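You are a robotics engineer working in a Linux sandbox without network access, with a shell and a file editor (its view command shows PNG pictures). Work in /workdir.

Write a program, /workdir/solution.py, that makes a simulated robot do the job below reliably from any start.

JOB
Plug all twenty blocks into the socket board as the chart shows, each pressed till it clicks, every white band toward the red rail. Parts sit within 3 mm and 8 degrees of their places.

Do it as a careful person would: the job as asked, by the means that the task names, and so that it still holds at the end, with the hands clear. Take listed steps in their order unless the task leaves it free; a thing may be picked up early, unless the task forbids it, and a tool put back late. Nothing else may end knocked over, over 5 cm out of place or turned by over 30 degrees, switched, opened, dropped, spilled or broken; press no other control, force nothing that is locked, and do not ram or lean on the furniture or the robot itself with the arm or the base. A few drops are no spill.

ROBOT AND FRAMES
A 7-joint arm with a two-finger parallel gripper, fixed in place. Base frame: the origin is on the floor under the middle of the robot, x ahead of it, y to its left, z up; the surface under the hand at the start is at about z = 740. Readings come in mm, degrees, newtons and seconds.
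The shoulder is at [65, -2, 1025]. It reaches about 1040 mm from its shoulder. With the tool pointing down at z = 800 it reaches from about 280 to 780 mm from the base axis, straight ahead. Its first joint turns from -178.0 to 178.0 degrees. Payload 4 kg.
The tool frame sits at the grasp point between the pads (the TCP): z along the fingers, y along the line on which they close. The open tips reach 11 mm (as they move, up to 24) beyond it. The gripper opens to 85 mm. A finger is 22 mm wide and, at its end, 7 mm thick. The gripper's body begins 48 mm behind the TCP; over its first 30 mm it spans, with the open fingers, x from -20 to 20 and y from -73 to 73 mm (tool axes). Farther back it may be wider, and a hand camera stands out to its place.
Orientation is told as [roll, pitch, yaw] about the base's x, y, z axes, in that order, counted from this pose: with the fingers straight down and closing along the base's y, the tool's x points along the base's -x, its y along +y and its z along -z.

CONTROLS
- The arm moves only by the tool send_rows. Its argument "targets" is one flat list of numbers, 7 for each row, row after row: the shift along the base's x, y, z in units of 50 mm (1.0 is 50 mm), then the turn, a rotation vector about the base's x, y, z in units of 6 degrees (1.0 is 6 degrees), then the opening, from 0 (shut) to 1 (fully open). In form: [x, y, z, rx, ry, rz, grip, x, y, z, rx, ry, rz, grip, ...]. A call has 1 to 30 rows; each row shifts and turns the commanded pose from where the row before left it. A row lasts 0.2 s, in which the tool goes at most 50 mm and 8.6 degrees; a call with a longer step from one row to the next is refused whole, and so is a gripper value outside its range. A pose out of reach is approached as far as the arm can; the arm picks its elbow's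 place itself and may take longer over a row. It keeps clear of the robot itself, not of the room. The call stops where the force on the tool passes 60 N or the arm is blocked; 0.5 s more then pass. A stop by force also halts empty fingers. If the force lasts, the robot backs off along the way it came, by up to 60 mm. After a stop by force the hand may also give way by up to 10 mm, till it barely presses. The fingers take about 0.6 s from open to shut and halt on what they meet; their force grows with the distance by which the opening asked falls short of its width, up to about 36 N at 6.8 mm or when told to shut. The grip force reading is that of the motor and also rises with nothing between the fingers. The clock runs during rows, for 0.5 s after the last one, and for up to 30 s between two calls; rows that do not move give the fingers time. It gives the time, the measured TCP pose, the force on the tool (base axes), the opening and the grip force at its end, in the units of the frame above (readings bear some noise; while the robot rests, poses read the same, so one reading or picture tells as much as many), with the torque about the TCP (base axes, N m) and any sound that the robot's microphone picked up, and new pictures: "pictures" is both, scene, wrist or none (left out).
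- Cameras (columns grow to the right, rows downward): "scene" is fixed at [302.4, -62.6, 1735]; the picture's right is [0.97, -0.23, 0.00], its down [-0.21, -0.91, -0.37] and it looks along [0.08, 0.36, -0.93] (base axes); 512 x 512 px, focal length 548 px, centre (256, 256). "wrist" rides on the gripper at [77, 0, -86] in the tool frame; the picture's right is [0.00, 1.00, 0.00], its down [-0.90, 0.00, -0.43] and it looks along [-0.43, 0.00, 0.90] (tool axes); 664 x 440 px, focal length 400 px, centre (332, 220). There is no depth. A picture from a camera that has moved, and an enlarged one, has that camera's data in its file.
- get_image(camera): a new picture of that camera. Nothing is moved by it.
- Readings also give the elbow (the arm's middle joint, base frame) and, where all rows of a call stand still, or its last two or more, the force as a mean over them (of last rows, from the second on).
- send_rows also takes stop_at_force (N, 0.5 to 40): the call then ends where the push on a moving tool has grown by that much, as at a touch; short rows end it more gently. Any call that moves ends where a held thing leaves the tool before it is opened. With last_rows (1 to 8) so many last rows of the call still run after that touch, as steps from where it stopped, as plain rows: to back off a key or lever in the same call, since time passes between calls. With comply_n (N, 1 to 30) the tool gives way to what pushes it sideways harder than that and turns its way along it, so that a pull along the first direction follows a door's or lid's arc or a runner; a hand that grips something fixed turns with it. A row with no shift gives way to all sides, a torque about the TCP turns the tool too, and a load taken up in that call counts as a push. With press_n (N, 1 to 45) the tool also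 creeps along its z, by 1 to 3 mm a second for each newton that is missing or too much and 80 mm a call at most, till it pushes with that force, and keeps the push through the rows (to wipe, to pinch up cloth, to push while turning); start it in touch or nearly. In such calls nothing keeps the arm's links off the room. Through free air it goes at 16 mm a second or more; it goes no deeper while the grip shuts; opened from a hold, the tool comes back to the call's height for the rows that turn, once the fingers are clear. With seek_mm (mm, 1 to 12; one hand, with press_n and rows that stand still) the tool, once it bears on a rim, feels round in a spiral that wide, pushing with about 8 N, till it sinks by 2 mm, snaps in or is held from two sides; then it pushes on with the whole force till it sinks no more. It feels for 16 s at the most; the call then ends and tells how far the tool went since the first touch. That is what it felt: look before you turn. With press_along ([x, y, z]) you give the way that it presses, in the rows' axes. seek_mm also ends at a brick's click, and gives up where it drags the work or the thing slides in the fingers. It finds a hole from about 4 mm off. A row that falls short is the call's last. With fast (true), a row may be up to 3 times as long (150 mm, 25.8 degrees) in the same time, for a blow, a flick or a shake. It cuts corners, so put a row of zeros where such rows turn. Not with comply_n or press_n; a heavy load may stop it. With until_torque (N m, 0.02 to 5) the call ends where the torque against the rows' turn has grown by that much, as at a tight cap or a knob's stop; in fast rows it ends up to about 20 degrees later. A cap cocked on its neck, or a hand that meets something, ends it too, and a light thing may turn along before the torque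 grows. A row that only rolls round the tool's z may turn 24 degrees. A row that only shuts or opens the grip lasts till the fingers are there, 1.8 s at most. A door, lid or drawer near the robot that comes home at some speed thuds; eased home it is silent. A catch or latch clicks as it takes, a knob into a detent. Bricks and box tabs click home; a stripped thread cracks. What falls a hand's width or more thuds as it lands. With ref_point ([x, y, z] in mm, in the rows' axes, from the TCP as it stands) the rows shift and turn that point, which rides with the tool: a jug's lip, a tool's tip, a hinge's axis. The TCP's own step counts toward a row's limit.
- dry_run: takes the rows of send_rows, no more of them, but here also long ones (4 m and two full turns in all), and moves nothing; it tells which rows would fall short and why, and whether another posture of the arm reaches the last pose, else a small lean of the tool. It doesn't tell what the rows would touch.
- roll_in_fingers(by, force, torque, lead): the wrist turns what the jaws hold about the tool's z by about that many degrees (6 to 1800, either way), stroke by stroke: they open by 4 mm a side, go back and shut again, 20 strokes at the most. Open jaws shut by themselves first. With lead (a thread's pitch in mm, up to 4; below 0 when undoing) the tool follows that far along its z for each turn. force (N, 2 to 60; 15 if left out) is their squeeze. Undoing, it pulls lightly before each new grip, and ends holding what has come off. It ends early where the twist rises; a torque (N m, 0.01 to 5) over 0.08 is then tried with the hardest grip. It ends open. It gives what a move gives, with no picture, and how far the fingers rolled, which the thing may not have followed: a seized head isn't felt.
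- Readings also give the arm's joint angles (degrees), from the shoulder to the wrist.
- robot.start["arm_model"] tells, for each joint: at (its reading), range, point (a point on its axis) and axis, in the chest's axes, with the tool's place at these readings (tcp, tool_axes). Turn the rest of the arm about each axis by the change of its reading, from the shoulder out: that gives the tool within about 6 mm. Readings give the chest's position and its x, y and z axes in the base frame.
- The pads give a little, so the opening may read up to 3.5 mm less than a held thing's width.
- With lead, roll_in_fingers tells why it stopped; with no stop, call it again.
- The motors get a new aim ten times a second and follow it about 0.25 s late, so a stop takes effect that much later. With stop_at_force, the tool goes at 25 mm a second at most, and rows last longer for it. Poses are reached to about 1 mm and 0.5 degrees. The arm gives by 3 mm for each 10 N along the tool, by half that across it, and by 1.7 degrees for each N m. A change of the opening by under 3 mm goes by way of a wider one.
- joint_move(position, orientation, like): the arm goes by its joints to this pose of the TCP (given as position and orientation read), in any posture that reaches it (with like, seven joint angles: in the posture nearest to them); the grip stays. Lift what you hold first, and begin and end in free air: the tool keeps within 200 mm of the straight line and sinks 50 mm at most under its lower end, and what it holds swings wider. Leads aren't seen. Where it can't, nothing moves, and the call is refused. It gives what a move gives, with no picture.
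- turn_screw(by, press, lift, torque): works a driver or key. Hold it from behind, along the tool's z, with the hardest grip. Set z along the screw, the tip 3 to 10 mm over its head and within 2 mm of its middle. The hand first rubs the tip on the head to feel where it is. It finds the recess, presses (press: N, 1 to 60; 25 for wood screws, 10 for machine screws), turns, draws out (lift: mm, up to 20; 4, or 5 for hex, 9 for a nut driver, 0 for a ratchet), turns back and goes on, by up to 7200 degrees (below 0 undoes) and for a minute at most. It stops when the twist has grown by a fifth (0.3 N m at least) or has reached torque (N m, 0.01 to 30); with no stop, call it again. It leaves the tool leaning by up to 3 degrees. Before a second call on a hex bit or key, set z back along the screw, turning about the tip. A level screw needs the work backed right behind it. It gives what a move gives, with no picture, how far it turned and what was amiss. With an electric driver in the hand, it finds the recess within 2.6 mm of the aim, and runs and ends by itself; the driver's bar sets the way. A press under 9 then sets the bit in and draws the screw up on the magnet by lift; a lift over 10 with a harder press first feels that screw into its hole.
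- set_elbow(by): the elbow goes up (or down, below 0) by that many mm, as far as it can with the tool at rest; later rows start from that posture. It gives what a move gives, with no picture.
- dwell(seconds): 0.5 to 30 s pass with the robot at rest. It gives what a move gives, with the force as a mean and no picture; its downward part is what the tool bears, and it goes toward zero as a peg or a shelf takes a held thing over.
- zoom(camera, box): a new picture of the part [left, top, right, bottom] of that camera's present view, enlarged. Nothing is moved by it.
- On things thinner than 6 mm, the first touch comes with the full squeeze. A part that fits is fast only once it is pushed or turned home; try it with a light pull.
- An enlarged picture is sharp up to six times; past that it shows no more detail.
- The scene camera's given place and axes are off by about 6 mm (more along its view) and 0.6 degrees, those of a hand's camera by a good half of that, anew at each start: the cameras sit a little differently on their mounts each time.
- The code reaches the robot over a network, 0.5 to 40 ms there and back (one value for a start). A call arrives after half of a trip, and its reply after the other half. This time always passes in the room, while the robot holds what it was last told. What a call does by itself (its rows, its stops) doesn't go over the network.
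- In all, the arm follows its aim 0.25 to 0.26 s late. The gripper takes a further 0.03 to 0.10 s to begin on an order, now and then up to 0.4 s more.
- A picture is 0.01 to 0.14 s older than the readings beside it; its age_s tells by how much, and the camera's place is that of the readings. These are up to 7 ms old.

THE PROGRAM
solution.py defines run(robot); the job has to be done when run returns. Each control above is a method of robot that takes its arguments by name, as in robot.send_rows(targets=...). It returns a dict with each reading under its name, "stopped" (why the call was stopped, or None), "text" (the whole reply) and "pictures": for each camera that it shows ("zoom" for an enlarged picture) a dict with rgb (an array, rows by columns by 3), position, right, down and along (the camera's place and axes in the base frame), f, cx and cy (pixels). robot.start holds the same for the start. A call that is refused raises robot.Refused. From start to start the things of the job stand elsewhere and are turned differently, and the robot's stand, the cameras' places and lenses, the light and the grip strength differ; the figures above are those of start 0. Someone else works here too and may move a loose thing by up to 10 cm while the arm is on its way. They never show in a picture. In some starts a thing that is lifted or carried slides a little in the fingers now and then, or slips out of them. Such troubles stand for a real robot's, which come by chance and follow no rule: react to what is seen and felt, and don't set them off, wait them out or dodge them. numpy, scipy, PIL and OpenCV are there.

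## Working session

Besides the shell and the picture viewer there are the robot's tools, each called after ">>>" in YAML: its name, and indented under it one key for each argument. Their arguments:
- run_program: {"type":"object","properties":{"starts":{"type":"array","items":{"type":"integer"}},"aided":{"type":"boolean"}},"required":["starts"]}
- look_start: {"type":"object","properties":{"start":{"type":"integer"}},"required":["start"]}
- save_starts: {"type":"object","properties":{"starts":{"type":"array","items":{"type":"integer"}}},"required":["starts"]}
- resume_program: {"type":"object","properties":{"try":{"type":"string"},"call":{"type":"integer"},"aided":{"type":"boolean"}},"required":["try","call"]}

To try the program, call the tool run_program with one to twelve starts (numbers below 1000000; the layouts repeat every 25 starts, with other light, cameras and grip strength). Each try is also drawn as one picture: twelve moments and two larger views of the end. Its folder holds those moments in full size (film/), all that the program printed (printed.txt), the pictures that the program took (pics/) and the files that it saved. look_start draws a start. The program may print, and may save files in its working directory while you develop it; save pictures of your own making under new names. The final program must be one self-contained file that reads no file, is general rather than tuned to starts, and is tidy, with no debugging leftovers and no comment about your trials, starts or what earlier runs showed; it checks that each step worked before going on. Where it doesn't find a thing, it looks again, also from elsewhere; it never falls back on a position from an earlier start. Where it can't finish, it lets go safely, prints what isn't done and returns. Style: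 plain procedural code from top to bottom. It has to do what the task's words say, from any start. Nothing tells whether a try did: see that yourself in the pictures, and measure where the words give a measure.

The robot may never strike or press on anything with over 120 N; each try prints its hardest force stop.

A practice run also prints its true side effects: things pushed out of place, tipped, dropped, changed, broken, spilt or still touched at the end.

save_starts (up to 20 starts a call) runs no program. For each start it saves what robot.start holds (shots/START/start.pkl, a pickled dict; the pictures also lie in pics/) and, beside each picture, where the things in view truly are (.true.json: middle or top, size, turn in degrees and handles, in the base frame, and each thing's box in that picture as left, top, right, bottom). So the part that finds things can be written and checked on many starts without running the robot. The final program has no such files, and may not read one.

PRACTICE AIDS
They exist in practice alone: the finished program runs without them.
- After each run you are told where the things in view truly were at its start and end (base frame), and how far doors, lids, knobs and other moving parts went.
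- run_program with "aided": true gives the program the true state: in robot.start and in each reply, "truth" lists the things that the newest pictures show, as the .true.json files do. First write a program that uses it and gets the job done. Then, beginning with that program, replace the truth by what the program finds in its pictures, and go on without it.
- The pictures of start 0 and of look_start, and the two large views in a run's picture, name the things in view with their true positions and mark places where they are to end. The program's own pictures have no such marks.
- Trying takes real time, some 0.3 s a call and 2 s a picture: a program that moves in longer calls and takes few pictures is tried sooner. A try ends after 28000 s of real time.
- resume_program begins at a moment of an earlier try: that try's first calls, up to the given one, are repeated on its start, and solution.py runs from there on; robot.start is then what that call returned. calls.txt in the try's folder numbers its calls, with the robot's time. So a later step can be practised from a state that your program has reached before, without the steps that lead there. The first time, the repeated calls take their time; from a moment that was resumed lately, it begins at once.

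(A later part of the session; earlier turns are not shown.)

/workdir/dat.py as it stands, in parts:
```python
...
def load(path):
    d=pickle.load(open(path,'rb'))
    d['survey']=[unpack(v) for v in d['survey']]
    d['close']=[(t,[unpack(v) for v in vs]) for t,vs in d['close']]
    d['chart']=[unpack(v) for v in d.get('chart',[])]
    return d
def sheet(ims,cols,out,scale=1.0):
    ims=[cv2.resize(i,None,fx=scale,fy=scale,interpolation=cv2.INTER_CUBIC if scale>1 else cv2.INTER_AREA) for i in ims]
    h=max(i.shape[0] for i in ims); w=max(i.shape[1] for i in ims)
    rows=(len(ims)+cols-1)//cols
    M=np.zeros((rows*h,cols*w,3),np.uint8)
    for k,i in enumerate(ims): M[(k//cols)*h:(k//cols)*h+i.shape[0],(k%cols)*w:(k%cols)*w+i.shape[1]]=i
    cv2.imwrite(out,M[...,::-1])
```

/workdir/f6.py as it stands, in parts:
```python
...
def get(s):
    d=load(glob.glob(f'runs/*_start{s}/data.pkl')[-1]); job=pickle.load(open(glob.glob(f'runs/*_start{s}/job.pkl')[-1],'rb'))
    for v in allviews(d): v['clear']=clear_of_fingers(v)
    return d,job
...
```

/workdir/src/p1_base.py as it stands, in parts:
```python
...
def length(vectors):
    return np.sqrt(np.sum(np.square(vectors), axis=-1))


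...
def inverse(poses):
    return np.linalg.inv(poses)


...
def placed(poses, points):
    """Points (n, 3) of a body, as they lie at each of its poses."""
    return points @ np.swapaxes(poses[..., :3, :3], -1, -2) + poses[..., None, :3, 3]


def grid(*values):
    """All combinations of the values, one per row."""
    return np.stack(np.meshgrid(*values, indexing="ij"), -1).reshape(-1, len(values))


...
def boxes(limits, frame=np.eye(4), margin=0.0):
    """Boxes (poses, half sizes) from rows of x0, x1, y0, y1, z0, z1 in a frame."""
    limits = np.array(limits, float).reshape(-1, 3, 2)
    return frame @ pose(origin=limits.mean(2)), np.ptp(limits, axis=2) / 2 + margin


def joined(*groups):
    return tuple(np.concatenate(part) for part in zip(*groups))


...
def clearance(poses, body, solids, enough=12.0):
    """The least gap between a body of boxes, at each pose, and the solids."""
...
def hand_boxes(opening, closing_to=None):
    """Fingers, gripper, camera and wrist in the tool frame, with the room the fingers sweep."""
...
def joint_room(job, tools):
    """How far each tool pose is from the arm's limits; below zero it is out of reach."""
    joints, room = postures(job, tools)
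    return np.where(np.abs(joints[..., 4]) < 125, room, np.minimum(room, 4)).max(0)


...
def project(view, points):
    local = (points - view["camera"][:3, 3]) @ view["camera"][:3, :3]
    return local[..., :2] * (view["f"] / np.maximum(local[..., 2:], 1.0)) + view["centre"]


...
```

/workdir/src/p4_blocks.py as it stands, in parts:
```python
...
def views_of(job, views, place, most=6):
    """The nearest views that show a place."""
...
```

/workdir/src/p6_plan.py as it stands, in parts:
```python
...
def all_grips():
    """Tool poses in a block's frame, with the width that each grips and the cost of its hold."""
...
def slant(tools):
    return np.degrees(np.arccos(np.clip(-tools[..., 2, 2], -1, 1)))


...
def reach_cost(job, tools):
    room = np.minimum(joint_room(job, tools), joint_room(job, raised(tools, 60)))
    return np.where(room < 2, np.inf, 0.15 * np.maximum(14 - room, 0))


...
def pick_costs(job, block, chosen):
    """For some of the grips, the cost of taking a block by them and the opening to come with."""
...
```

```bash
cd /workdir; cat src/p5_room.py src/p6_plan.py; cat src/collect.py; cat g1.py f5.py f6.py f8.py
```

```text
# ---------------------------------------------------------------- the chart, the racks and the solar kit

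CHART_LEAN = pose(turn_about(0, 60))
CHART_ICONS = grid(np.arange(5) * 78.9 - 179.7, 235.4 - np.arange(4) * 60.0, [0])
RACK_TOP = 17.0
RACK_SLOTS = (-26.0, 26.0)
PANEL_LEAN = pose(turn_about(0, 30), (0, 0, 108))


def locate(views, images, marks, middle, ranges, steps):
    """The pose (shifted and turned on the table) at which marks (points, weight, channel) collect most of the images."""
    best, steps = np.array(middle, float), np.array(steps, float)
    moves = grid(*[np.arange(-reach, reach + 0.01, step) for reach, step in zip(ranges, steps)])
    for stage in range(4):
        tries = best + moves
        scores = np.zeros(len(tries))
        for part in np.array_split(np.arange(len(tries)), len(tries) // 4000 + 1):
            frames = pose(turn_about(2, tries[part, 2]), tries[part] * (1, 1, 0))
            for points, weight, channel in marks:
                total, count = 0.0, 0.0
                for view, image in zip(views, images):
                    pixels = project(view, placed(frames, points))
                    clear = sample(view["clear"], pixels) > 250
                    total, count = total + sample(image[channel], pixels) * clear, count + clear
                scores[part] += weight * np.mean(total / np.maximum(count, 1), 1)
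        best = tries[scores >= scores.max() - 0.01].mean(0)
        steps = steps / 2
        moves = grid(*[np.arange(-3, 4)] * 3) * steps
    return pose(turn_about(2, best[2]), best * (1, 1, 0)), scores.max()


def tints(job, view):
    """How red and how blue each pixel of a view is, from 0 to 1."""
    red, green, blue = np.moveaxis(np.log(view["rgb"] * job["gain"] + 8, dtype=np.float32), 2, 0)
    return [cv2.blur(np.clip(share, 0, 1), (3, 3))
            for share in ((red - np.maximum(green, blue) - 0.25) / 0.4, (blue - red - 0.15) / 0.15)]


def find_chart(job, views):
    """The pose of the chart's foot, from its red and its blue line, and how well they match."""
    marks = []
    for channel, height in enumerate((271.4, 20.3)):
        for xs, weight in ((np.linspace(-170, 170, 7), 0.3), ((-192, 192), 0.2), ((-204, 204), -0.2)):
            marks.append((placed(CHART_LEAN, grid(xs, [height], [0])), weight, channel))
    return locate(views, [tints(job, view) for view in views], marks, (0, 240, 0), (140, 100, 21), (14, 5, 1.5))


def find_rack(views, side):
    """The pose of the rack on one side of the board, from its two dark slots, and how well they match."""
    views = [view for view in views if length(view["camera"][:2, 3] - (170 * side, 0)) < 230]
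    greys = [np.log(view["rgb"][..., 0] + np.float32(8)) for view in views]
    images = [[cv2.blur(np.clip(cv2.morphologyEx(grey, cv2.MORPH_BLACKHAT, np.ones((17, 17))) / 0.6, 0, 1), (3, 3))]
              for grey in greys]
    marks = [(grid(RACK_SLOTS, np.linspace(-130, 130, 6), [RACK_TOP]), 0.7, 0),
             (grid(RACK_SLOTS, (-151, 151), [RACK_TOP]), 0.3, 0), (grid(RACK_SLOTS, (-159, 159), [RACK_TOP]), -0.3, 0),
             (grid((-31, -21, 21, 31), (-100, 0, 100), [RACK_TOP]), -0.5, 0)]
    return locate(views, images, marks, (180 * side, 0, 0), (36, 60, 6), (3, 12, 1.5))


def find_solar_panel(job, views):
    """The pose of the solar panel that stands on the bench, from its blue face, and how well that matches."""
    views = [view for view in views if abs(view["camera"][0, 3]) > 200]
    images = [[cv2.morphologyEx(tints(job, view)[1], cv2.MORPH_CLOSE, np.ones((7, 7)))] for view in views]
    rim = np.vstack([grid((-61, 61), (-30, -10, 10, 30), [0]), grid((-40, 0, 40), (-47, 47), [0])])
    marks = [(placed(PANEL_LEAN, grid(np.linspace(-52, 52, 5), np.linspace(-37, 37, 4), [0])), 1.0, 0),
             (placed(PANEL_LEAN, rim), -0.6, 0)]
    return locate(views, images, marks, (350, 100, 0), (140, 160, 8), (7, 8, 8))


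def read_chart(job, views, chart):
    """The kind of block that each cell of the board takes, by the colours of the chart's icons."""
    kinds = [kind for kind in KINDS for _ in range(KINDS[kind][0])]
    spots = np.vstack([grid(np.linspace(-9, 9, 5), (-22, -20), [0]), grid((-11.3, 11.3), (-14, -8, 0, 8), [0])])
    costs = []
    for icon in CHART_ICONS:
        colours = colours_at(views, placed(chart @ CHART_LEAN, icon + spots))
        if len(colours) < 6:
            return None
        bins = colour_bins(colours * job["gain"])
        costs.append([-np.log(job["paints"][KINDS[kind][1]][bins] + 1e-7).mean() for kind in kinds])
    return [kinds[index] for index in linear_sum_assignment(costs)[1]]


def furnish(job, chart, racks, panel):
    """Note the room that the found things take."""
    job["racks"] = racks
    job["tall"] = {"chart": joined(boxes([(-212, 212, -5, 309, -12, 1)], chart @ CHART_LEAN),
                                   boxes([(-212, 212, 5, 215, 0, 8), (-150, 150, 60, 200, 0, 100)], chart))}
    if panel is not None:
        job["tall"]["solar kit"] = joined(
            boxes([(-61, 61, -46, 46, -6, 2)], panel @ PANEL_LEAN),
            boxes([(-52, 52, -52, 42, 0, 85), (52, 400, -52, 60, 0, 90), (20, 400, 85, 300, 0, 30)], panel),
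            boxes([(25, 400, 0, 320, -40, 3)], panel @ pose(origin=(0, 85, 0)) @ CHART_LEAN))
    job["fixed"] = {"racks": joined(*[boxes([(-41, 41, -155, 155, 0, RACK_TOP)], rack) for rack in racks]),
                    "board": boxes([(-104.5, 104.5, -111, 111, 0, BOARD_TOP)]), "tall": joined(*job["tall"].values())}
    bars = [(x0, x1, -155, 155, -20, RACK_TOP) for x0, x1 in ((-41, -29), (-23, 23), (29, 41))]
    job["supports"] = joined(boxes([(-104.5, 104.5, -111, 111, -20, BOARD_TOP)]), *[boxes(bars, rack) for rack in racks])


# ---------------------------------------------------------------- choosing a grip

TABLE = boxes([(-2000, 2000, -2000, 2000, -50, 0)])


@functools.cache
def all_grips():
    """Tool poses in a block's frame, with the width that each grips and the cost of its hold."""
    tools, widths, costs = [], [], []
    for axis, asides in ((0, (0, -5, 5, -10, 10, -15, 15)), (1, (0, -3, 3, -6, 6)), (2, (-24, 24, -21, 21, -18, 18))):
        width, closing = 2 * BODY[axis], np.eye(3)[axis]
        face = grid(*[[0] if other == axis else np.arange(0.5 - half, half) for other, half in enumerate(BODY)])
        for side, angle in grid((1, -1), np.arange(0, 360, 7.5)):
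            along = turn_about(axis, angle) @ np.eye(3)[2 if axis < 2 else 0]
            axes = np.array([np.cross(side * closing, along), side * closing, along]).T
            spots = face @ axes
            for aside, depth in grid(asides, (12, 9, 7, 5, 3.5, 2, 0.5, -1, -2.5)):
                touched = spots[(np.abs(spots[:, 0] - aside) < 11) & (spots[:, 2] < depth)]
                if len(touched) >= 45:
                    tools.append(pose(axes, axes @ (aside, 0, depth - tip_reach(width))))
                    widths.append(width)
                    costs.append(220 / len(touched) + (length(touched.mean(0)) / 9) ** 2 + (0, 0.5, 3)[axis])
    return np.array(tools), np.array(widths), np.array(costs)


def slant(tools):
    return np.degrees(np.arccos(np.clip(-tools[..., 2, 2], -1, 1)))


def way_out(tools):
    """The steepest direction in which open fingers slide off what is between them."""
    closing = tools[..., :3, 1]
    return unit((0, 0, 1) - closing * closing[..., 2:])


def squeeze_cost(gaps, least):
    """A cost that grows as a clearance shrinks, and is infinite below the least one."""
    return np.where(gaps < least, np.inf, 3 / np.maximum(gaps - least + 0.8, 0.1) ** 1.3)


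def reach_cost(job, tools):
    room = np.minimum(joint_room(job, tools), joint_room(job, raised(tools, 60)))
    return np.where(room < 2, np.inf, 0.15 * np.maximum(14 - room, 0))


def near(solids, place, radius):
    close = point_gaps(np.asarray(place)[None], solids)[0] < radius
    return solids[0][close], solids[1][close]


def obstacles(job, place, but=None):
    """All that stands round a place, but for one block."""
    blocks = [block_boxes(block["kind"], block["pose"]) for block in job["loose"] + job["plugged"] if block is not but]
    return joined(near(joined(job["supports"], *blocks), place, 190), *job["tall"].values())


def path_gaps(tools, ways, body, solids):
    """The least clearance of a body that leaves each tool pose along a way; beyond the start it counts for less."""
    gaps = clearance(tools, body, solids)
    for far in (10, 25, 50):
        free = np.nonzero(gaps > 0)[0]
        gaps[free] = np.minimum(gaps[free], clearance(shifted(tools[free], far * ways[free]), body, solids))
    return gaps


def pick_costs(job, block, chosen):
    """For some of the grips, the cost of taking a block by them and the opening to come with."""
    grips, widths, _ = all_grips()
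    tools = block["pose"] @ grips[chosen]
    solids, own = obstacles(job, block["pose"][:3, 3], block), block_boxes(block["kind"], block["pose"])
    clutter = near(job["clutter"], block["pose"][:3, 3], 130)
    costs, openings = np.full(len(chosen), np.inf), np.zeros(len(chosen))
    for width in np.unique(widths[chosen]):
        rows = np.nonzero(widths[chosen] == width)[0]
        floor = clearance(tools[rows], hand_boxes(width), TABLE)
        fits = (floor > 1.2) & (clearance(tools[rows], hand_boxes(width), (own[0][1:], own[1][1:])) > 0.8)
        rows, floor = rows[fits], floor[fits]
        for gap, extra in ((2.5, 2.0), (4.0, 0.7), (6.5, 0.0)):
            hand = hand_boxes(width + 2 * gap, width)
            gaps = path_gaps(tools[rows], way_out(tools[rows]), hand, solids)
            cost = extra + squeeze_cost(gaps, 0.5) + 0.5 * squeeze_cost(floor, 1.2)
            cost += np.clip(2 - clearance(tools[rows], hand, clutter), 0, 6)
            better = cost < costs[rows]
            costs[rows[better]], openings[rows[better]] = cost[better], width + 2 * gap
            rows, floor = rows[gaps > 0.5], floor[gaps > 0.5]
    for tried in block["tried"]:
        costs += 4 * np.exp(-(length(turn_between(tried, tools)) / 20) ** 2)
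    return costs + 0.6 * (slant(tools) / 45) ** 2, openings


def put_costs(job, block, tools, width):
    """The cost of setting a block down with the tool at each pose, and the opening to let go with."""
    costs, openings = np.full(len(tools), np.inf), np.zeros(len(tools))
    rows = np.nonzero(slant(tools) < 66)[0]
    if len(rows):
        solids = joined(obstacles(job, tools[rows[0], :3, 3], block), TABLE)
        base = reach_cost(job, tools) + (slant(tools) / 45) ** 2
        rows = rows[np.isfinite(base[rows])]
        for gap, extra in ((2.0, 0.5), (3.5, 0.0)):
            gaps = path_gaps(tools[rows], np.tile((0, 0, 1), (len(rows), 1)), hand_boxes(width + 2 * gap, width), solids)
            cost = base[rows] + extra + squeeze_cost(gaps, 0.8)
            better = cost < costs[rows]
            costs[rows[better]], openings[rows[better]] = cost[better], width + 2 * gap
            rows = rows[gaps > 0.8]
    return costs, openings


def cell_pose(cell, flip=0):
    return pose(turn_about(2, flip), CELLS[cell] + (0, 0, BODY[2]))


def destinations(job, block):
    """Where a block may go next, as (cost, cell or None, pose): its cell, else a rack, upright or on its side."""
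    kind, taken = block["kind"], [other["cell"] for other in job["plugged"]]
    places = [(3 * block["refused"].count(cell), cell, cell_pose(cell, flip))
              for cell in range(len(CELLS)) if job["wanted"][cell] == kind and cell not in taken
              for flip in ((0,) if KINDS[kind][4] else (0, 180))]
    for rack, along in itertools.product(job["racks"], (0, -60, 60, -120, 120)):
        places += [(4.5 + 2 * block["parked"], None, rack @ pose(turn_about(2, flip), (slot, along, RACK_TOP + BODY[2])))
                   for slot in RACK_SLOTS for flip in (0, 180)]
        places += [(11 + 2 * block["parked"], None,
                    rack @ pose(turn_about(2, yaw) @ turn_about(1, roll), (0, along, RACK_TOP + BODY[0])))
                   for yaw in (0, 180) for roll in (90, -90)]
    others = joined(*job["tall"].values(), *[block_boxes(other["kind"], other["pose"])
                                             for other in job["loose"] if other is not block])
    gaps = clearance(np.array([place[2] for place in places]), block_boxes(kind), others, 30.0)
    return [(cost + (cell is None) * (30 - gap) / 10, cell, goal) for (cost, cell, goal), gap in zip(places, gaps)
            if gap > (3 if cell is not None else 12)]


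def plan_move(job, block):
    """The cheapest way to take a block and set it down at one of its destinations."""
    grips, widths, holds = all_grips()
    tools = block["pose"] @ grips
    chosen = np.nonzero((slant(tools) < 66) & (np.abs(tools[:, 2, 1]) < 0.75))[0]
    costs = holds[chosen] + reach_cost(job, tools[chosen])
    chosen, costs = chosen[np.isfinite(costs)], costs[np.isfinite(costs)]
    picks, openings = pick_costs(job, block, chosen)
    costs = costs + picks
    others = [block_boxes(other["kind"], other["pose"], -1.0) for other in job["loose"] if other is not block]
    if others:
        lifted = raised(block["pose"], np.array([5.0, 12.0, 22.0]))
        costs = costs + 5 * (clearance(lifted, block_boxes(block["kind"]), joined(*others)).min() < 0)
    best = {"cost": np.inf}
    for extra, cell, goal in sorted(destinations(job, block), key=lambda place: place[0]):
        for width in np.unique(widths[chosen]):
            rows = np.nonzero((widths[chosen] == width) & (costs + extra + 0.5 < best["cost"]))[0]
            rows = rows[slant(goal @ grips[chosen[rows]]) < 66]
            rows = rows[np.argsort(costs[rows])[:250]]
            totals = costs[rows] + extra + put_costs(job, block, goal @ grips[chosen[rows]], width)[0]
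            if len(rows) and totals.min() < best["cost"]:
                row = rows[totals.argmin()]
                best = {"cost": totals.min(), "grip": grips[chosen[row]], "width": width, "opening": openings[row],
                        "cell": cell, "goal": goal}
    return best


import pickle, time, sys
def pack(v):
    d={k:v[k] for k in ('given','camera','f','centre','tool','opening')}; d['png']=cv2.imencode('.png',v['rgb'])[1]; return d
def run(robot):
    F=open('log.txt','w'); t0=time.time(); truth={}
    orig=take_reading
    def tr(job,reply):
        for t in reply.get('truth') or []:
            if 'centre' in t: truth[(t['name'],tuple(t['centre']))]=t
        return orig(job,reply)
    globals()['take_reading']=tr
    oj=go_by_joints
    def gj(job,goal,q):
        oj(job,goal,q); print('  joints',q.round(),job['joints'],round(miss(job,goal),1),file=F,flush=True)
    globals()['go_by_joints']=gj
    job=new_job(robot)
    views=find_board(job)
    def rep(): print('cal',job['bench'][:3,3].round(2),turn_between(np.eye(4),job['bench']).round(2),job['mount_error'][:3,3].round(2),turn_between(np.eye(4),job['mount_error']).round(2),round(time.time()-t0),round(time.process_time()),file=F,flush=True)
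    rep()
    job['tall']={'c':boxes([(-230,230,190,260,0,60),(-230,230,240,330,0,160),(-230,230,290,500,0,280),(305,900,85,260,0,120),(370,900,280,500,0,300)])}
    chart=[]
    for x in (100,0,-100):
        v=picture_from(job,[camera_over(job,x,y,h,(90-bearing_of(job,(x,y)))*k,p) for k in (1,0.5) for y,h,p in ((30,420,65),(70,450,58),(100,480,50))])
        print('chart',x,v is not None and v['camera'][:3,3].round(),job['joints'],file=F,flush=True)
        if v is not None: chart.append(v)
    for row,y in enumerate((-170,-20,130)):
        for x in (-270,-90,90,290)[::1 if row%2==0 else -1]:
            v=picture_from(job,[camera_over(job,x,y+dy,330,0,p) for dy in (0,-40,-80) for p in (25,12,0,35)])
            print(x,y,v is not None and v['camera'][:3,3].round(),job['joints'],file=F,flush=True)
            if v is not None: views.append(v)
    for x,y in ((340,260),(230,230),(-290,250)):
        v=picture_from(job,[camera_over(job,x,y+dy,370,0,p) for dy in (0,-40,-80,-120) for p in (25,35,45)])
        print(x,y,v is not None and v['camera'][:3,3].round(),job['joints'],file=F,flush=True)
        if v is not None: views.append(v)
    print(calibrate(job,views+chart,3),file=F); rep()
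    out={'chart':[pack(v) for v in chart],'survey':[pack(v) for v in views],'close':[],'bench':job['bench'],'mount':job['mount_error'],'arm':job['arm']}
    todo=[t for t in truth.values() if 'block' in t['name']]
    todo.sort(key=lambda t:np.arctan2(*placed(inverse(job['bench']),np.array([t['centre']]))[0,:2]))
    for t in todo:
        X=placed(inverse(job['bench']),np.array([t['centre']]))[0]; vs=[]
        if t['tilt']<3 and t['foot_top_z'][0]==740 and np.random.rand()<0.75 and t['name'].split()[0] not in ('bulb','capacitor','light'): continue
        for side in (-1,1,0):
            c=[]
            for h in (190,230,280):
              for yaw,p in ((0,12),(0,25),(0,38),(-80,12),(80,12)):
                T=camera_over(job,X[0],X[1],0,yaw,p)@pose(turn_about(0,10*side)); cam=T@pose(turn_about(2,90)@turn_about(0,-CAMERA_PITCH),CAMERA_PLACE)
                d=cam[:3,:3]@unit(np.array([-0.33*side,-0.25 if side else 0.25,1]))
                T=shifted(T,X-d*h-cam[:3,3])
                if clearance(T,hand_boxes(85),joined(boxes([(-2000,2000,-2000,2000,-50,60)]),*job['tall'].values()))[0]>5 and joint_room(job,T)[0]>5: c.append(T)
            v=picture_from(job,c[:2])
            if v is not None: vs.append(pack(v))
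        print(t['name'],len(vs),file=F,flush=True)
        out['close'].append((t,vs))
    out['truth']=list(truth.values()); rep()
    pickle.dump(out,open('data.pkl','wb'))
from tr import *
import time,sys
for s in map(int,sys.argv[1:]):
    job=pickle.load(open(glob.glob(f'runs/*_start{s}/job.pkl')[-1],'rb')); job['arm'].pop('side',0)
    job['loose']=[dict(f,tried=[],refused=[],parked=0) for f in pickle.load(open(f'v/found{s}.pkl','rb')) if f['score']>1.2]; job['plugged']=[]; job['clutter']=boxes([])
    t0=time.time(); o=[]; easy=[]
    for b in job['loose']:
        p=plan_move(job,b); tilt=np.degrees(np.arccos(b['pose'][2,2]))
        if np.isinf(p['cost']): o.append(f"{b['kind']} t{tilt:.0f} {b['pose'][:3,3].round()} NONE"); continue
        if p['cost']<3.5: easy.append(round(float(p['cost']),1)); continue
        o.append(f"{b['kind'][:6]} t{tilt:.0f} c{p['cost']:.1f} w{p['width']:.0f}/{p['opening']:.0f} {slant(b['pose']@p['grip']):.0f}>{slant(p['goal']@p['grip']):.0f} {'cell' if p['cell'] is not None else 'slot' if p['goal'][2,2]>.5 else 'side'}")
    print(s,round((time.time()-t0)/len(job['loose']),2),len(all_grips()[0]),easy,' | '.join(o),flush=True)
from tr import *
import time,sys
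def setup(d):
    for v in allviews(d): v['clear']=clear_of_fingers(v)
    job={'bench':d['bench'],'arm':d['arm']}
    balance_colours(job,d['survey'][:5]+d['chart']); t0=time.time(); chart,cs=find_chart(job,d['chart']); t1=time.time()
    racks=[find_rack(d['survey'],sd) for sd in (-1,1)]; t2=time.time()
    panel,ps=find_solar_panel(job,d['survey']); t3=time.time()
    furnish(job,chart,[r[0] for r in racks],panel); learn_grounds(job,d['survey']); t4=time.time()
    job['wanted']=read_chart(job,d['chart'],chart)
    f=lambda P,s:np.r_[P[:2,3],turn_between(np.eye(4),P)[2],s]
    print(f(chart,cs),f(*racks[0]),f(*racks[1]),f(panel,ps),job['gain'],hash(tuple(job['wanted']))%1000,flush=True)
    return job
if __name__=='__main__':
  for s in range(100,112):
    d=load(f'runs/011_start{s}/data.pkl'); job=setup(d); pickle.dump(job,open(f'runs/011_start{s}/job.pkl','wb'))
  print(job['wanted'])
  ims=[]
  for v in [d['survey'][i] for i in (9,16,17,18,19)]+d['chart'][:1]:
    im=v['rgb'].copy()
    for fr,h in zip(*joined(*job['fixed'].values())):
        C=grid(*[(-1,1)]*3); P=project(v,placed(fr,C*h))
        for i in range(8):
            for j in range(i):
                if np.abs(C[i]-C[j]).sum()==2: cv2.line(im,tuple(P[i].clip(-9e3,9e3).astype(int)),tuple(P[j].clip(-9e3,9e3).astype(int)),(255,0,255))
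    ims.append(im)
  sheet(ims,3,'v/m.png')
from tr import *
import time,sys
def drawn(v,B,kind,n=150):
    X=B[:3,3]; im=crop(v,X,32,n); c=project(v,X); s=32*v['f']/length(X-v['camera'][:3,3])
    f=lambda P:(((project(v,placed(B,np.array(P,float)))-c)/s+1)*(n-1)/2*16).round().astype(int)
    C=grid(*[(-1,1)]*3); P=f(C*BODY); eye=placed(inverse(B),v['camera'][:3,3][None])[0]
    for i in range(8):
        for j in range(i):
            if np.abs(C[i]-C[j]).sum()==2 and ((C[i]+C[j])/2*eye>BODY).any(): cv2.line(im,tuple(P[i]),tuple(P[j]),(0,255,255) if (C[i,1]>0 and C[j,1]>0 and KINDS[kind][4]) else (255,0,255),1,cv2.LINE_AA,4)
    for y in (9.5,-9.5): a,b=f([(0,y,-8),(0,y,-23)]); cv2.line(im,tuple(a),tuple(b),(0,255,0),1,cv2.LINE_AA,4)
    return im
def get(s):
    d=load(glob.glob(f'runs/*_start{s}/data.pkl')[-1]); job=pickle.load(open(glob.glob(f'runs/*_start{s}/job.pkl')[-1],'rb'))
    for v in allviews(d): v['clear']=clear_of_fingers(v)
    return d,job
if __name__=='__main__':
  for s in map(int,sys.argv[1:]):
    d,job=get(s); T=truth(s,d); vs=d['survey']+d['chart']
    t0=time.time(); L=likely_places(job,vs,list(KINDS),(-340,-250),(460,310)); print(s,'places',round(time.time()-t0,1))
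    for k in KINDS:
        tt=[t for t in T if t['name']==k]; o=[]
        for t in tt:
            dist=length(L[k][:,1:3]-t['X'][:2]) if len(L[k]) else np.array([99]); i=dist.argmin(); o.append((int(i),int(dist[i])))
        print('  ',k.ljust(15),L[k][:7,0],o)
from f6 import *
ALL=[k for k in KINDS for _ in range(KINDS[k][0])]
for s in map(int,sys.argv[1:]):
    d,job=get(s); T=truth(s,d); vs=d['survey']+d['chart']+[v for t,w in d['close'] for v in w if t['centre'] and placed(inverse(d['bench']),np.array([t['centre']]))[0,1]<-170]
    t0=time.time(); F=find_blocks(job,vs,ALL,[],(-340,-250),(460,310)); dt=time.time()-t0
    miss=list(ALL); ims=[]; o=[]
    for f in sorted(F,key=lambda f:list(KINDS).index(f['kind'])):
        k=f['kind']; miss.remove(k); B=f['pose']; tt=[t for t in T if t['name']==k and length(t['X'][:2]-B[:2,3])<15]
        tilt=np.degrees(np.arccos(B[2,2])); yaw=np.degrees(np.arctan2(B[1,0],B[0,0])); bad=''
        if tt:
            m=360 if KINDS[k][4] else 180
            if abs(tilt-tt[0]['tilt'])>5: bad+=f" TILT{tt[0]['tilt']}"
            if tt[0]['tilt']<40 and abs((yaw-tt[0]['yaw']+m/2)%m-m/2)>5: bad+=' YAW'
        if bad or f['score']<1.5: o.append(f"{k} p{f['paint']:.2f} s{f['share']:.2f} S{f['score']:.2f} t{tilt:.0f} v{len(f['views'])} {B[:3,3].round()}{bad}{'' if tt else ' ?'}")
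        im=drawn(f['views'][0],B,k,96); cv2.putText(im,f"{tilt:.0f} {f['score']:.1f}",(2,10),0,.35,(255,255,255)); ims.append(im)
    print(s,round(dt),'missing',miss,[(t['X'].round().tolist(),t['tilt']) for t in T if t['name'] in miss],o,flush=True)
    sheet(ims+[ims[0]*0]*(20-len(ims)),20,f'v/f{s}.png')
    pickle.dump([{k:v for k,v in f.items() if k!='views'} for f in F],open(f'v/found{s}.pkl','wb'))
```

```bash
cd /workdir; cat tr.py dat.py build.sh; ls runs v start0 start0/pics; cat runs/011_start100/log.txt | head -60; cat runs/011_start100/printed.txt | head -30
```

```text
from solution import *
from dat import *
import json,re
np.set_printoptions(suppress=True,linewidth=200,precision=2)
def truth(s,d):
    """all known truth of the layout, in bench frame"""
    out={}
    L=list(d.get('truth',[]))
    for k in (s%25,s%25+25):
        for f in glob.glob(f'shots/{k}/pics/*.true.json'): L+=json.load(open(f))['things']
    for t in L:
        if 'block' not in t['name']: continue
        X=placed(inverse(d['bench']),np.array([t['centre']]))[0]
        if any(k[0]==t['name'] and length(v['X']-X)<8 for k,v in out.items()): continue
        out[(t['name'],tuple(t['centre']))]=dict(name=t['name'][:-6],X=X,yaw=t['yaw']-turn_between(np.eye(4),d['bench'])[2],tilt=t['tilt'],foot=t['foot_top_z'][0]-740,top=t['foot_top_z'][1]-740,size=t['size'])
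    return list(out.values())
def crop(v,X,r=32,n=150):
    c=project(v,X); s=r*v['f']/length(X-v['camera'][:3,3])
    g=np.stack(np.meshgrid(np.linspace(-s,s,n),np.linspace(-s,s,n)),-1)+c
    return cv2.remap(v['rgb'],g.astype(np.float32),None,cv2.INTER_CUBIC)
def allviews(d): return d['survey']+d['chart']+[v for t,vs in d['close'] for v in vs]
import pickle,glob,cv2,numpy as np
def unpack(v):
    v=dict(v); v['rgb']=cv2.imdecode(v.pop('png'),1); return v
def load(path):
    d=pickle.load(open(path,'rb'))
    d['survey']=[unpack(v) for v in d['survey']]
    d['close']=[(t,[unpack(v) for v in vs]) for t,vs in d['close']]
    d['chart']=[unpack(v) for v in d.get('chart',[])]
    return d
def sheet(ims,cols,out,scale=1.0):
    ims=[cv2.resize(i,None,fx=scale,fy=scale,interpolation=cv2.INTER_CUBIC if scale>1 else cv2.INTER_AREA) for i in ims]
    h=max(i.shape[0] for i in ims); w=max(i.shape[1] for i in ims)
    rows=(len(ims)+cols-1)//cols
    M=np.zeros((rows*h,cols*w,3),np.uint8)
    for k,i in enumerate(ims): M[(k//cols)*h:(k//cols)*h+i.shape[0],(k%cols)*w:(k%cols)*w+i.shape[1]]=i
    cv2.imwrite(out,M[...,::-1])
cat src/p[0-9]*.py "$@" > solution.py
runs:
002_start1
004_start0
005_start0
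005_start25
005_start50
005_start75
006_start0
007_start0
008_start0
009_start0
010_start0
010_start22
011_start100
011_start101
011_start102
011_start103
011_start104
011_start105
011_start106
011_start107
011_start108
011_start109
011_start110
011_start111

start0:
pics

start0/pics:
000_scene.json
000_scene.png
000_wrist.json
000_wrist.png

v:
a.png
b.png
c.png
f100.png
f101.png
f102.png
f103.png
f104.png
f105.png
f106.png
f107.png
f108.png
f109.png
f110.png
f111.png
found100.pkl
found101.pkl
found102.pkl
found103.pkl
found104.pkl
found105.pkl
found106.pkl
found107.pkl
found108.pkl
found109.pkl
found110.pkl
found111.pkl
m.png
  joints [ 46.   5.   0. 117.   6.  33. -11.] [ 39.4   4.7  -6.4 117.2   6.3  32.8 -11.7] 1.9
  joints [ 66.  33.   0.  97.  10.  50. -95.] [ 65.2  33.   -0.4  97.3  10.9  49.7 -94.9] 0.5
  joints [ 17.  34.   0. 107. -45.  48. 122.] [ 14.9  34.2  -3.  106.9 -43.7  47.  120.9] 0.7
cal [396.66 332.78 739.94] [  0.    0.  -45.1] [-0.13 -1.7  -5.64] [-0.23 -0.1  -0.05] 35 7
  joints [ 24.  13.   0. 129.  38. -32. -24.] [ 21.5  13.4  -2.8 129.3  37.3 -31.5 -23.1] 0.6
chart 100 [100.  28. 425.] [ 21.5  13.4  -2.8 129.3  37.3 -31.5 -23.1]
chart 0 [ -0.  28. 427.] [ 55.4  10.7  12.7 132.5   6.1 -27.9  -7. ]
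chart -100 [-100.   27.  424.] [ 86.3  13.5  25.7 130.7 -26.3 -28.4  11.1]
-270 -170 [-271. -169.  337.] [ 138.6   -0.8   46.9  131.2 -165.3  -25.7  154.6]
  joints [ 70. -12.   0. 141.  16.  28. -30.] [ 66.6 -12.5  -2.2 141.   13.4  28.  -26.9] 0.7
-90 -170 [ -90. -168.  336.] [ 66.6 -12.5  -2.2 140.9  13.4  28.  -26.9]
  joints [ 33. -13.   0. 141.   8.  27. -16.] [ 31.8 -12.7   0.2 141.1   6.8  26.9 -13.3] 0.8
90 -170 [  91. -168.  335.] [ 31.8 -12.7   0.  141.1   6.9  27.  -13.5]
290 -170 [ 292. -169.  336.] [ 20.4   2.   20.6 128.8  -2.5  24.4   2.9]
290 -20 [290. -17. 336.] [ 23.6  17.   13.6 109.8  -7.   29.    4.7]
90 -20 [ 91. -20. 336.] [ 41.5   7.5   7.2 122.6   2.9  25.   -7.1]
-90 -20 [-90. -18. 334.] [ 56.4   8.1  -2.6 121.9   8.8  25.8 -15.7]
-270 -20 [-271.  -18.  337.] [ 72.5  15.9  -7.1 111.2  12.5  28.7 -19.3]
-270 130 [-271.  132.  335.] [ 66.   31.5  -6.6  86.2  10.2  38.  -13.1]
-90 130 [-90. 132. 335.] [ 52.7  25.4  -3.   96.3   7.3  34.  -11.6]
90 130 [ 91. 132. 336.] [36.9 25.2 -0.3 96.6  3.1 33.2 -6.1]
290 130 [291. 132. 337.] [20.9 32.3  2.5 83.9 -1.2 39.  -0.8]
340 260 [341. 260. 374.] [21.  51.2  2.8 40.9 -1.8 62.8 -0.8]
230 230 [230. 232. 377.] [28.7 39.8  3.3 62.3 -1.6 53.3 -1.2]
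-290 250 [-291.  253.  377.] [65.7 46.5 -4.9 49.7  6.9 59.1 -7.9]
0.12338890018882864
cal [396.71 332.77 740.03] [  0.     0.   -45.02] [-0.22 -1.59 -5.65] [-0.2  -0.06 -0.14] 82 9
  joints [120.  18.   0. 133.  30.  32. -73.] [ 78.8  25.5 -49.7 131.3  53.3  45.6 -95.6] 16.0
  joints [117.  10.   0. 128.  24.  42. -62.] [ 78.8  25.5 -49.7 131.3  53.3  45.6 -95.6] 50.0
  joints [120.  10.   0. 129.  23.  42. -65.] [ 78.8  25.5 -49.7 131.3  53.3  45.6 -95.6] 48.8
  joints [  99.   36.    0.   96.   10.   61. -112.] [  98.9   36.3    0.    96.2   10.3   60.8 -111.5] 0.6
  joints [ 63.  33.   0. 103. -14.  55. 101.] [ 63.9  32.8   1.  103.2 -14.4  55.5 101.7] 1.1
  joints [ 85.  19.   0. 129.   7.  20. -17.] [ 85.6  19.2   0.7 128.8   5.8  20.4 -16. ] 0.7
power resistor block 3
diode block 3
dimmer block 3
resistor block 3
link block 3
  joints [  40.   32.    0.  106.   12.   56. -110.] [  40.9   31.6    2.2  105.7   10.3   55.4 -108.8] 0.4
  joints [  0.  31.   0. 108. -13.  54. 107.] [ -0.2  30.6  -0.7 107.9 -12.5  54.  107. ] 0.9
  joints [ 22.  16.   0. 135.   3.  17.  -6.] [ 22.   15.7   0.7 135.1   1.9  17.5  -5.3] 1.1
red lamp block 3
cal [396.71 332.77 740.03] [  0.     0.   -45.02] [-0.22 -1.59 -5.65] [-0.2  -0.06 -0.14] 134 12
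```

View /workdir/start0/pics/000_scene.png

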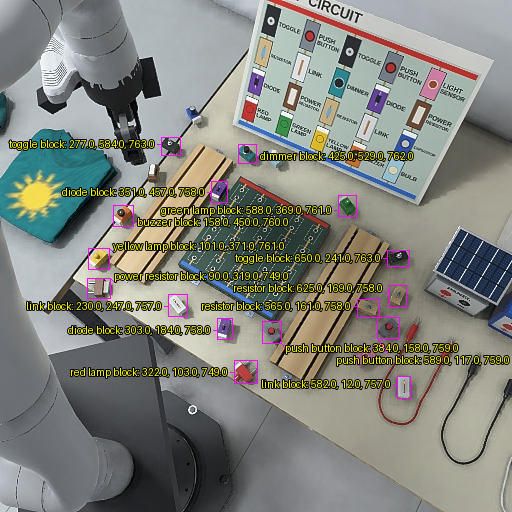

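```bash
cd /workdir; sh build.sh; cat > g2.py <<'E'
from tr import *
import time,sys
for s,X in ((103,(288,244)),(104,(288,233)),(106,(284,175)),(102,(-83,-140)),(108,(76,-134))):
    job=pickle.load(open(glob.glob(f'runs/*_start{s}/job.pkl')[-1],'rb')); job['arm'].pop('side',0)
    job['loose']=[dict(f,tried=[],refused=[],parked=0) for f in pickle.load(open(f'v/found{s}.pkl','rb')) if f['score']>1.2]; job['plugged']=[]; job['clutter']=boxes([])
    b=min(job['loose'],key=lambda b:length(b['pose'][:2,3]-X))
    print(s,b['kind'],b['pose'][:3,3].round(),'yaxis',b['pose'][:3,1].round(2),'z',b['pose'][:3,2].round(2),'robot',inverse(job['bench'])[:2,3].round(),'chart',job['tall']['chart'][0][1][:3,3].round(),job['tall']['chart'][0][1][:2,0].round(2))
    grips,widths,holds=all_grips(); tools=b['pose']@grips
    ch=np.nonzero((slant(tools)<66)&(np.abs(tools[:,2,1])<0.75))[0]
    r=reach_cost(job,tools[ch]); print(' chosen',len(ch),'reach',np.isfinite(r).sum(), 'room0',(joint_room(job,tools[ch])>2).sum())
    p,o=pick_costs(job,b,ch); print(' pick',np.isfinite(p).sum(),'both',np.isfinite(p+r).sum())
    for name,sol in list(job['tall'].items())+[('sup',job['supports'])]:
        ok=np.zeros(len(ch),bool)
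        for w in (16,18,34):
            m=widths[ch]==w
            ok[m]=clearance(tools[ch][m],hand_boxes(w+5,w),sol)>0.5
        print('  ',name,ok.sum(),(ok&np.isfinite(r)).sum())
    print('  near',[(x['kind'],x['pose'][:3,3].round().tolist()) for x in job['loose'] if x is not b and length(x['pose'][:2,3]-X)<90])
E
python g2.py
```

```text
103 link [288. 244.  23.] yaxis [-1.   -0.09 -0.01] z [-0.01 -0.    1.  ] robot [ -45. -566.] chart [ -1. 335.   4.] [1.   0.04]
 chosen 3588 reach 540 room0 540
 pick 447 both 0
   chart 2430 540
   solar kit 1649 0
   sup 3588 540
  near []
104 resistor [288. 233.  23.] yaxis [-0.84 -0.54 -0.02] z [-0.01 -0.02  1.  ] robot [-145. -564.] chart [ 29. 312.   4.] [ 0.99 -0.11]
 chosen 3588 reach 602 room0 626
 pick 1 both 0
   chart 1609 0
   solar kit 1210 494
   sup 3450 464
  near []
106 red lamp [284. 175.  23.] yaxis [-0.34 -0.94 -0.03] z [-0.02 -0.02  1.  ] robot [ -95. -564.] chart [ 31. 286.   4.] [ 1.   -0.01]
 chosen 3588 reach 805 room0 823
 pick 26 both 0
   chart 2135 805
   solar kit 574 0
   sup 3432 649
  near [('link', [273.0, 92.0, 23.0])]
102 toggle [ -83. -140.    9.] yaxis [0.63 0.78 0.02] z [-0.78  0.63 -0.04] robot [ -45. -615.] chart [  0. 328.   4.] [ 0.99 -0.17]
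 chosen 2738 reach 2648 room0 2672
 pick 0 both 0
   chart 2738 2648
   solar kit 2738 2648
   sup 841 841
  near [('dimmer', [-10.0, -153.0, 9.0]), ('diode', [-100.0, -173.0, 23.0])]
108 resistor [  76. -134.    9.] yaxis [0.5  0.86 0.01] z [ 0.86 -0.5   0.01] robot [ -96. -615.] chart [ 33. 299.   4.] [ 1. -0.]
 chosen 2646 reach 2406 room0 2416
 pick 0 both 0
   chart 2646 2406
   solar kit 2646 2406
   sup 552 413
  near [('push button', [34.0, -150.0, 23.0]), ('resistor', [57.0, -199.0, 23.0])]
```

```bash
cd /workdir; cat > g3.py <<'E'
from f6 import *
ims=[]
for s,X in ((103,(288,244)),(104,(288,233)),(106,(284,175))):
    d,job=get(s)
    vs=views_of(job,d['survey']+d['chart'],np.r_[X,20],9)
    for v in (vs[0],d['chart'][0]):
        im=v['rgb'].copy()
        for fr,h in zip(*joined(*job['tall'].values())):
            C=grid(*[(-1,1)]*3); P=project(v,placed(fr,C*h))
            for i in range(8):
                for j in range(i):
                    if np.abs(C[i]-C[j]).sum()==2: cv2.line(im,tuple(P[i].clip(-9e3,9e3).astype(int)),tuple(P[j].clip(-9e3,9e3).astype(int)),(255,0,255))
        ims.append(im)
sheet(ims,2,'v/m.png',0.9)
E
python g3.py
```

```text
(no output)
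```

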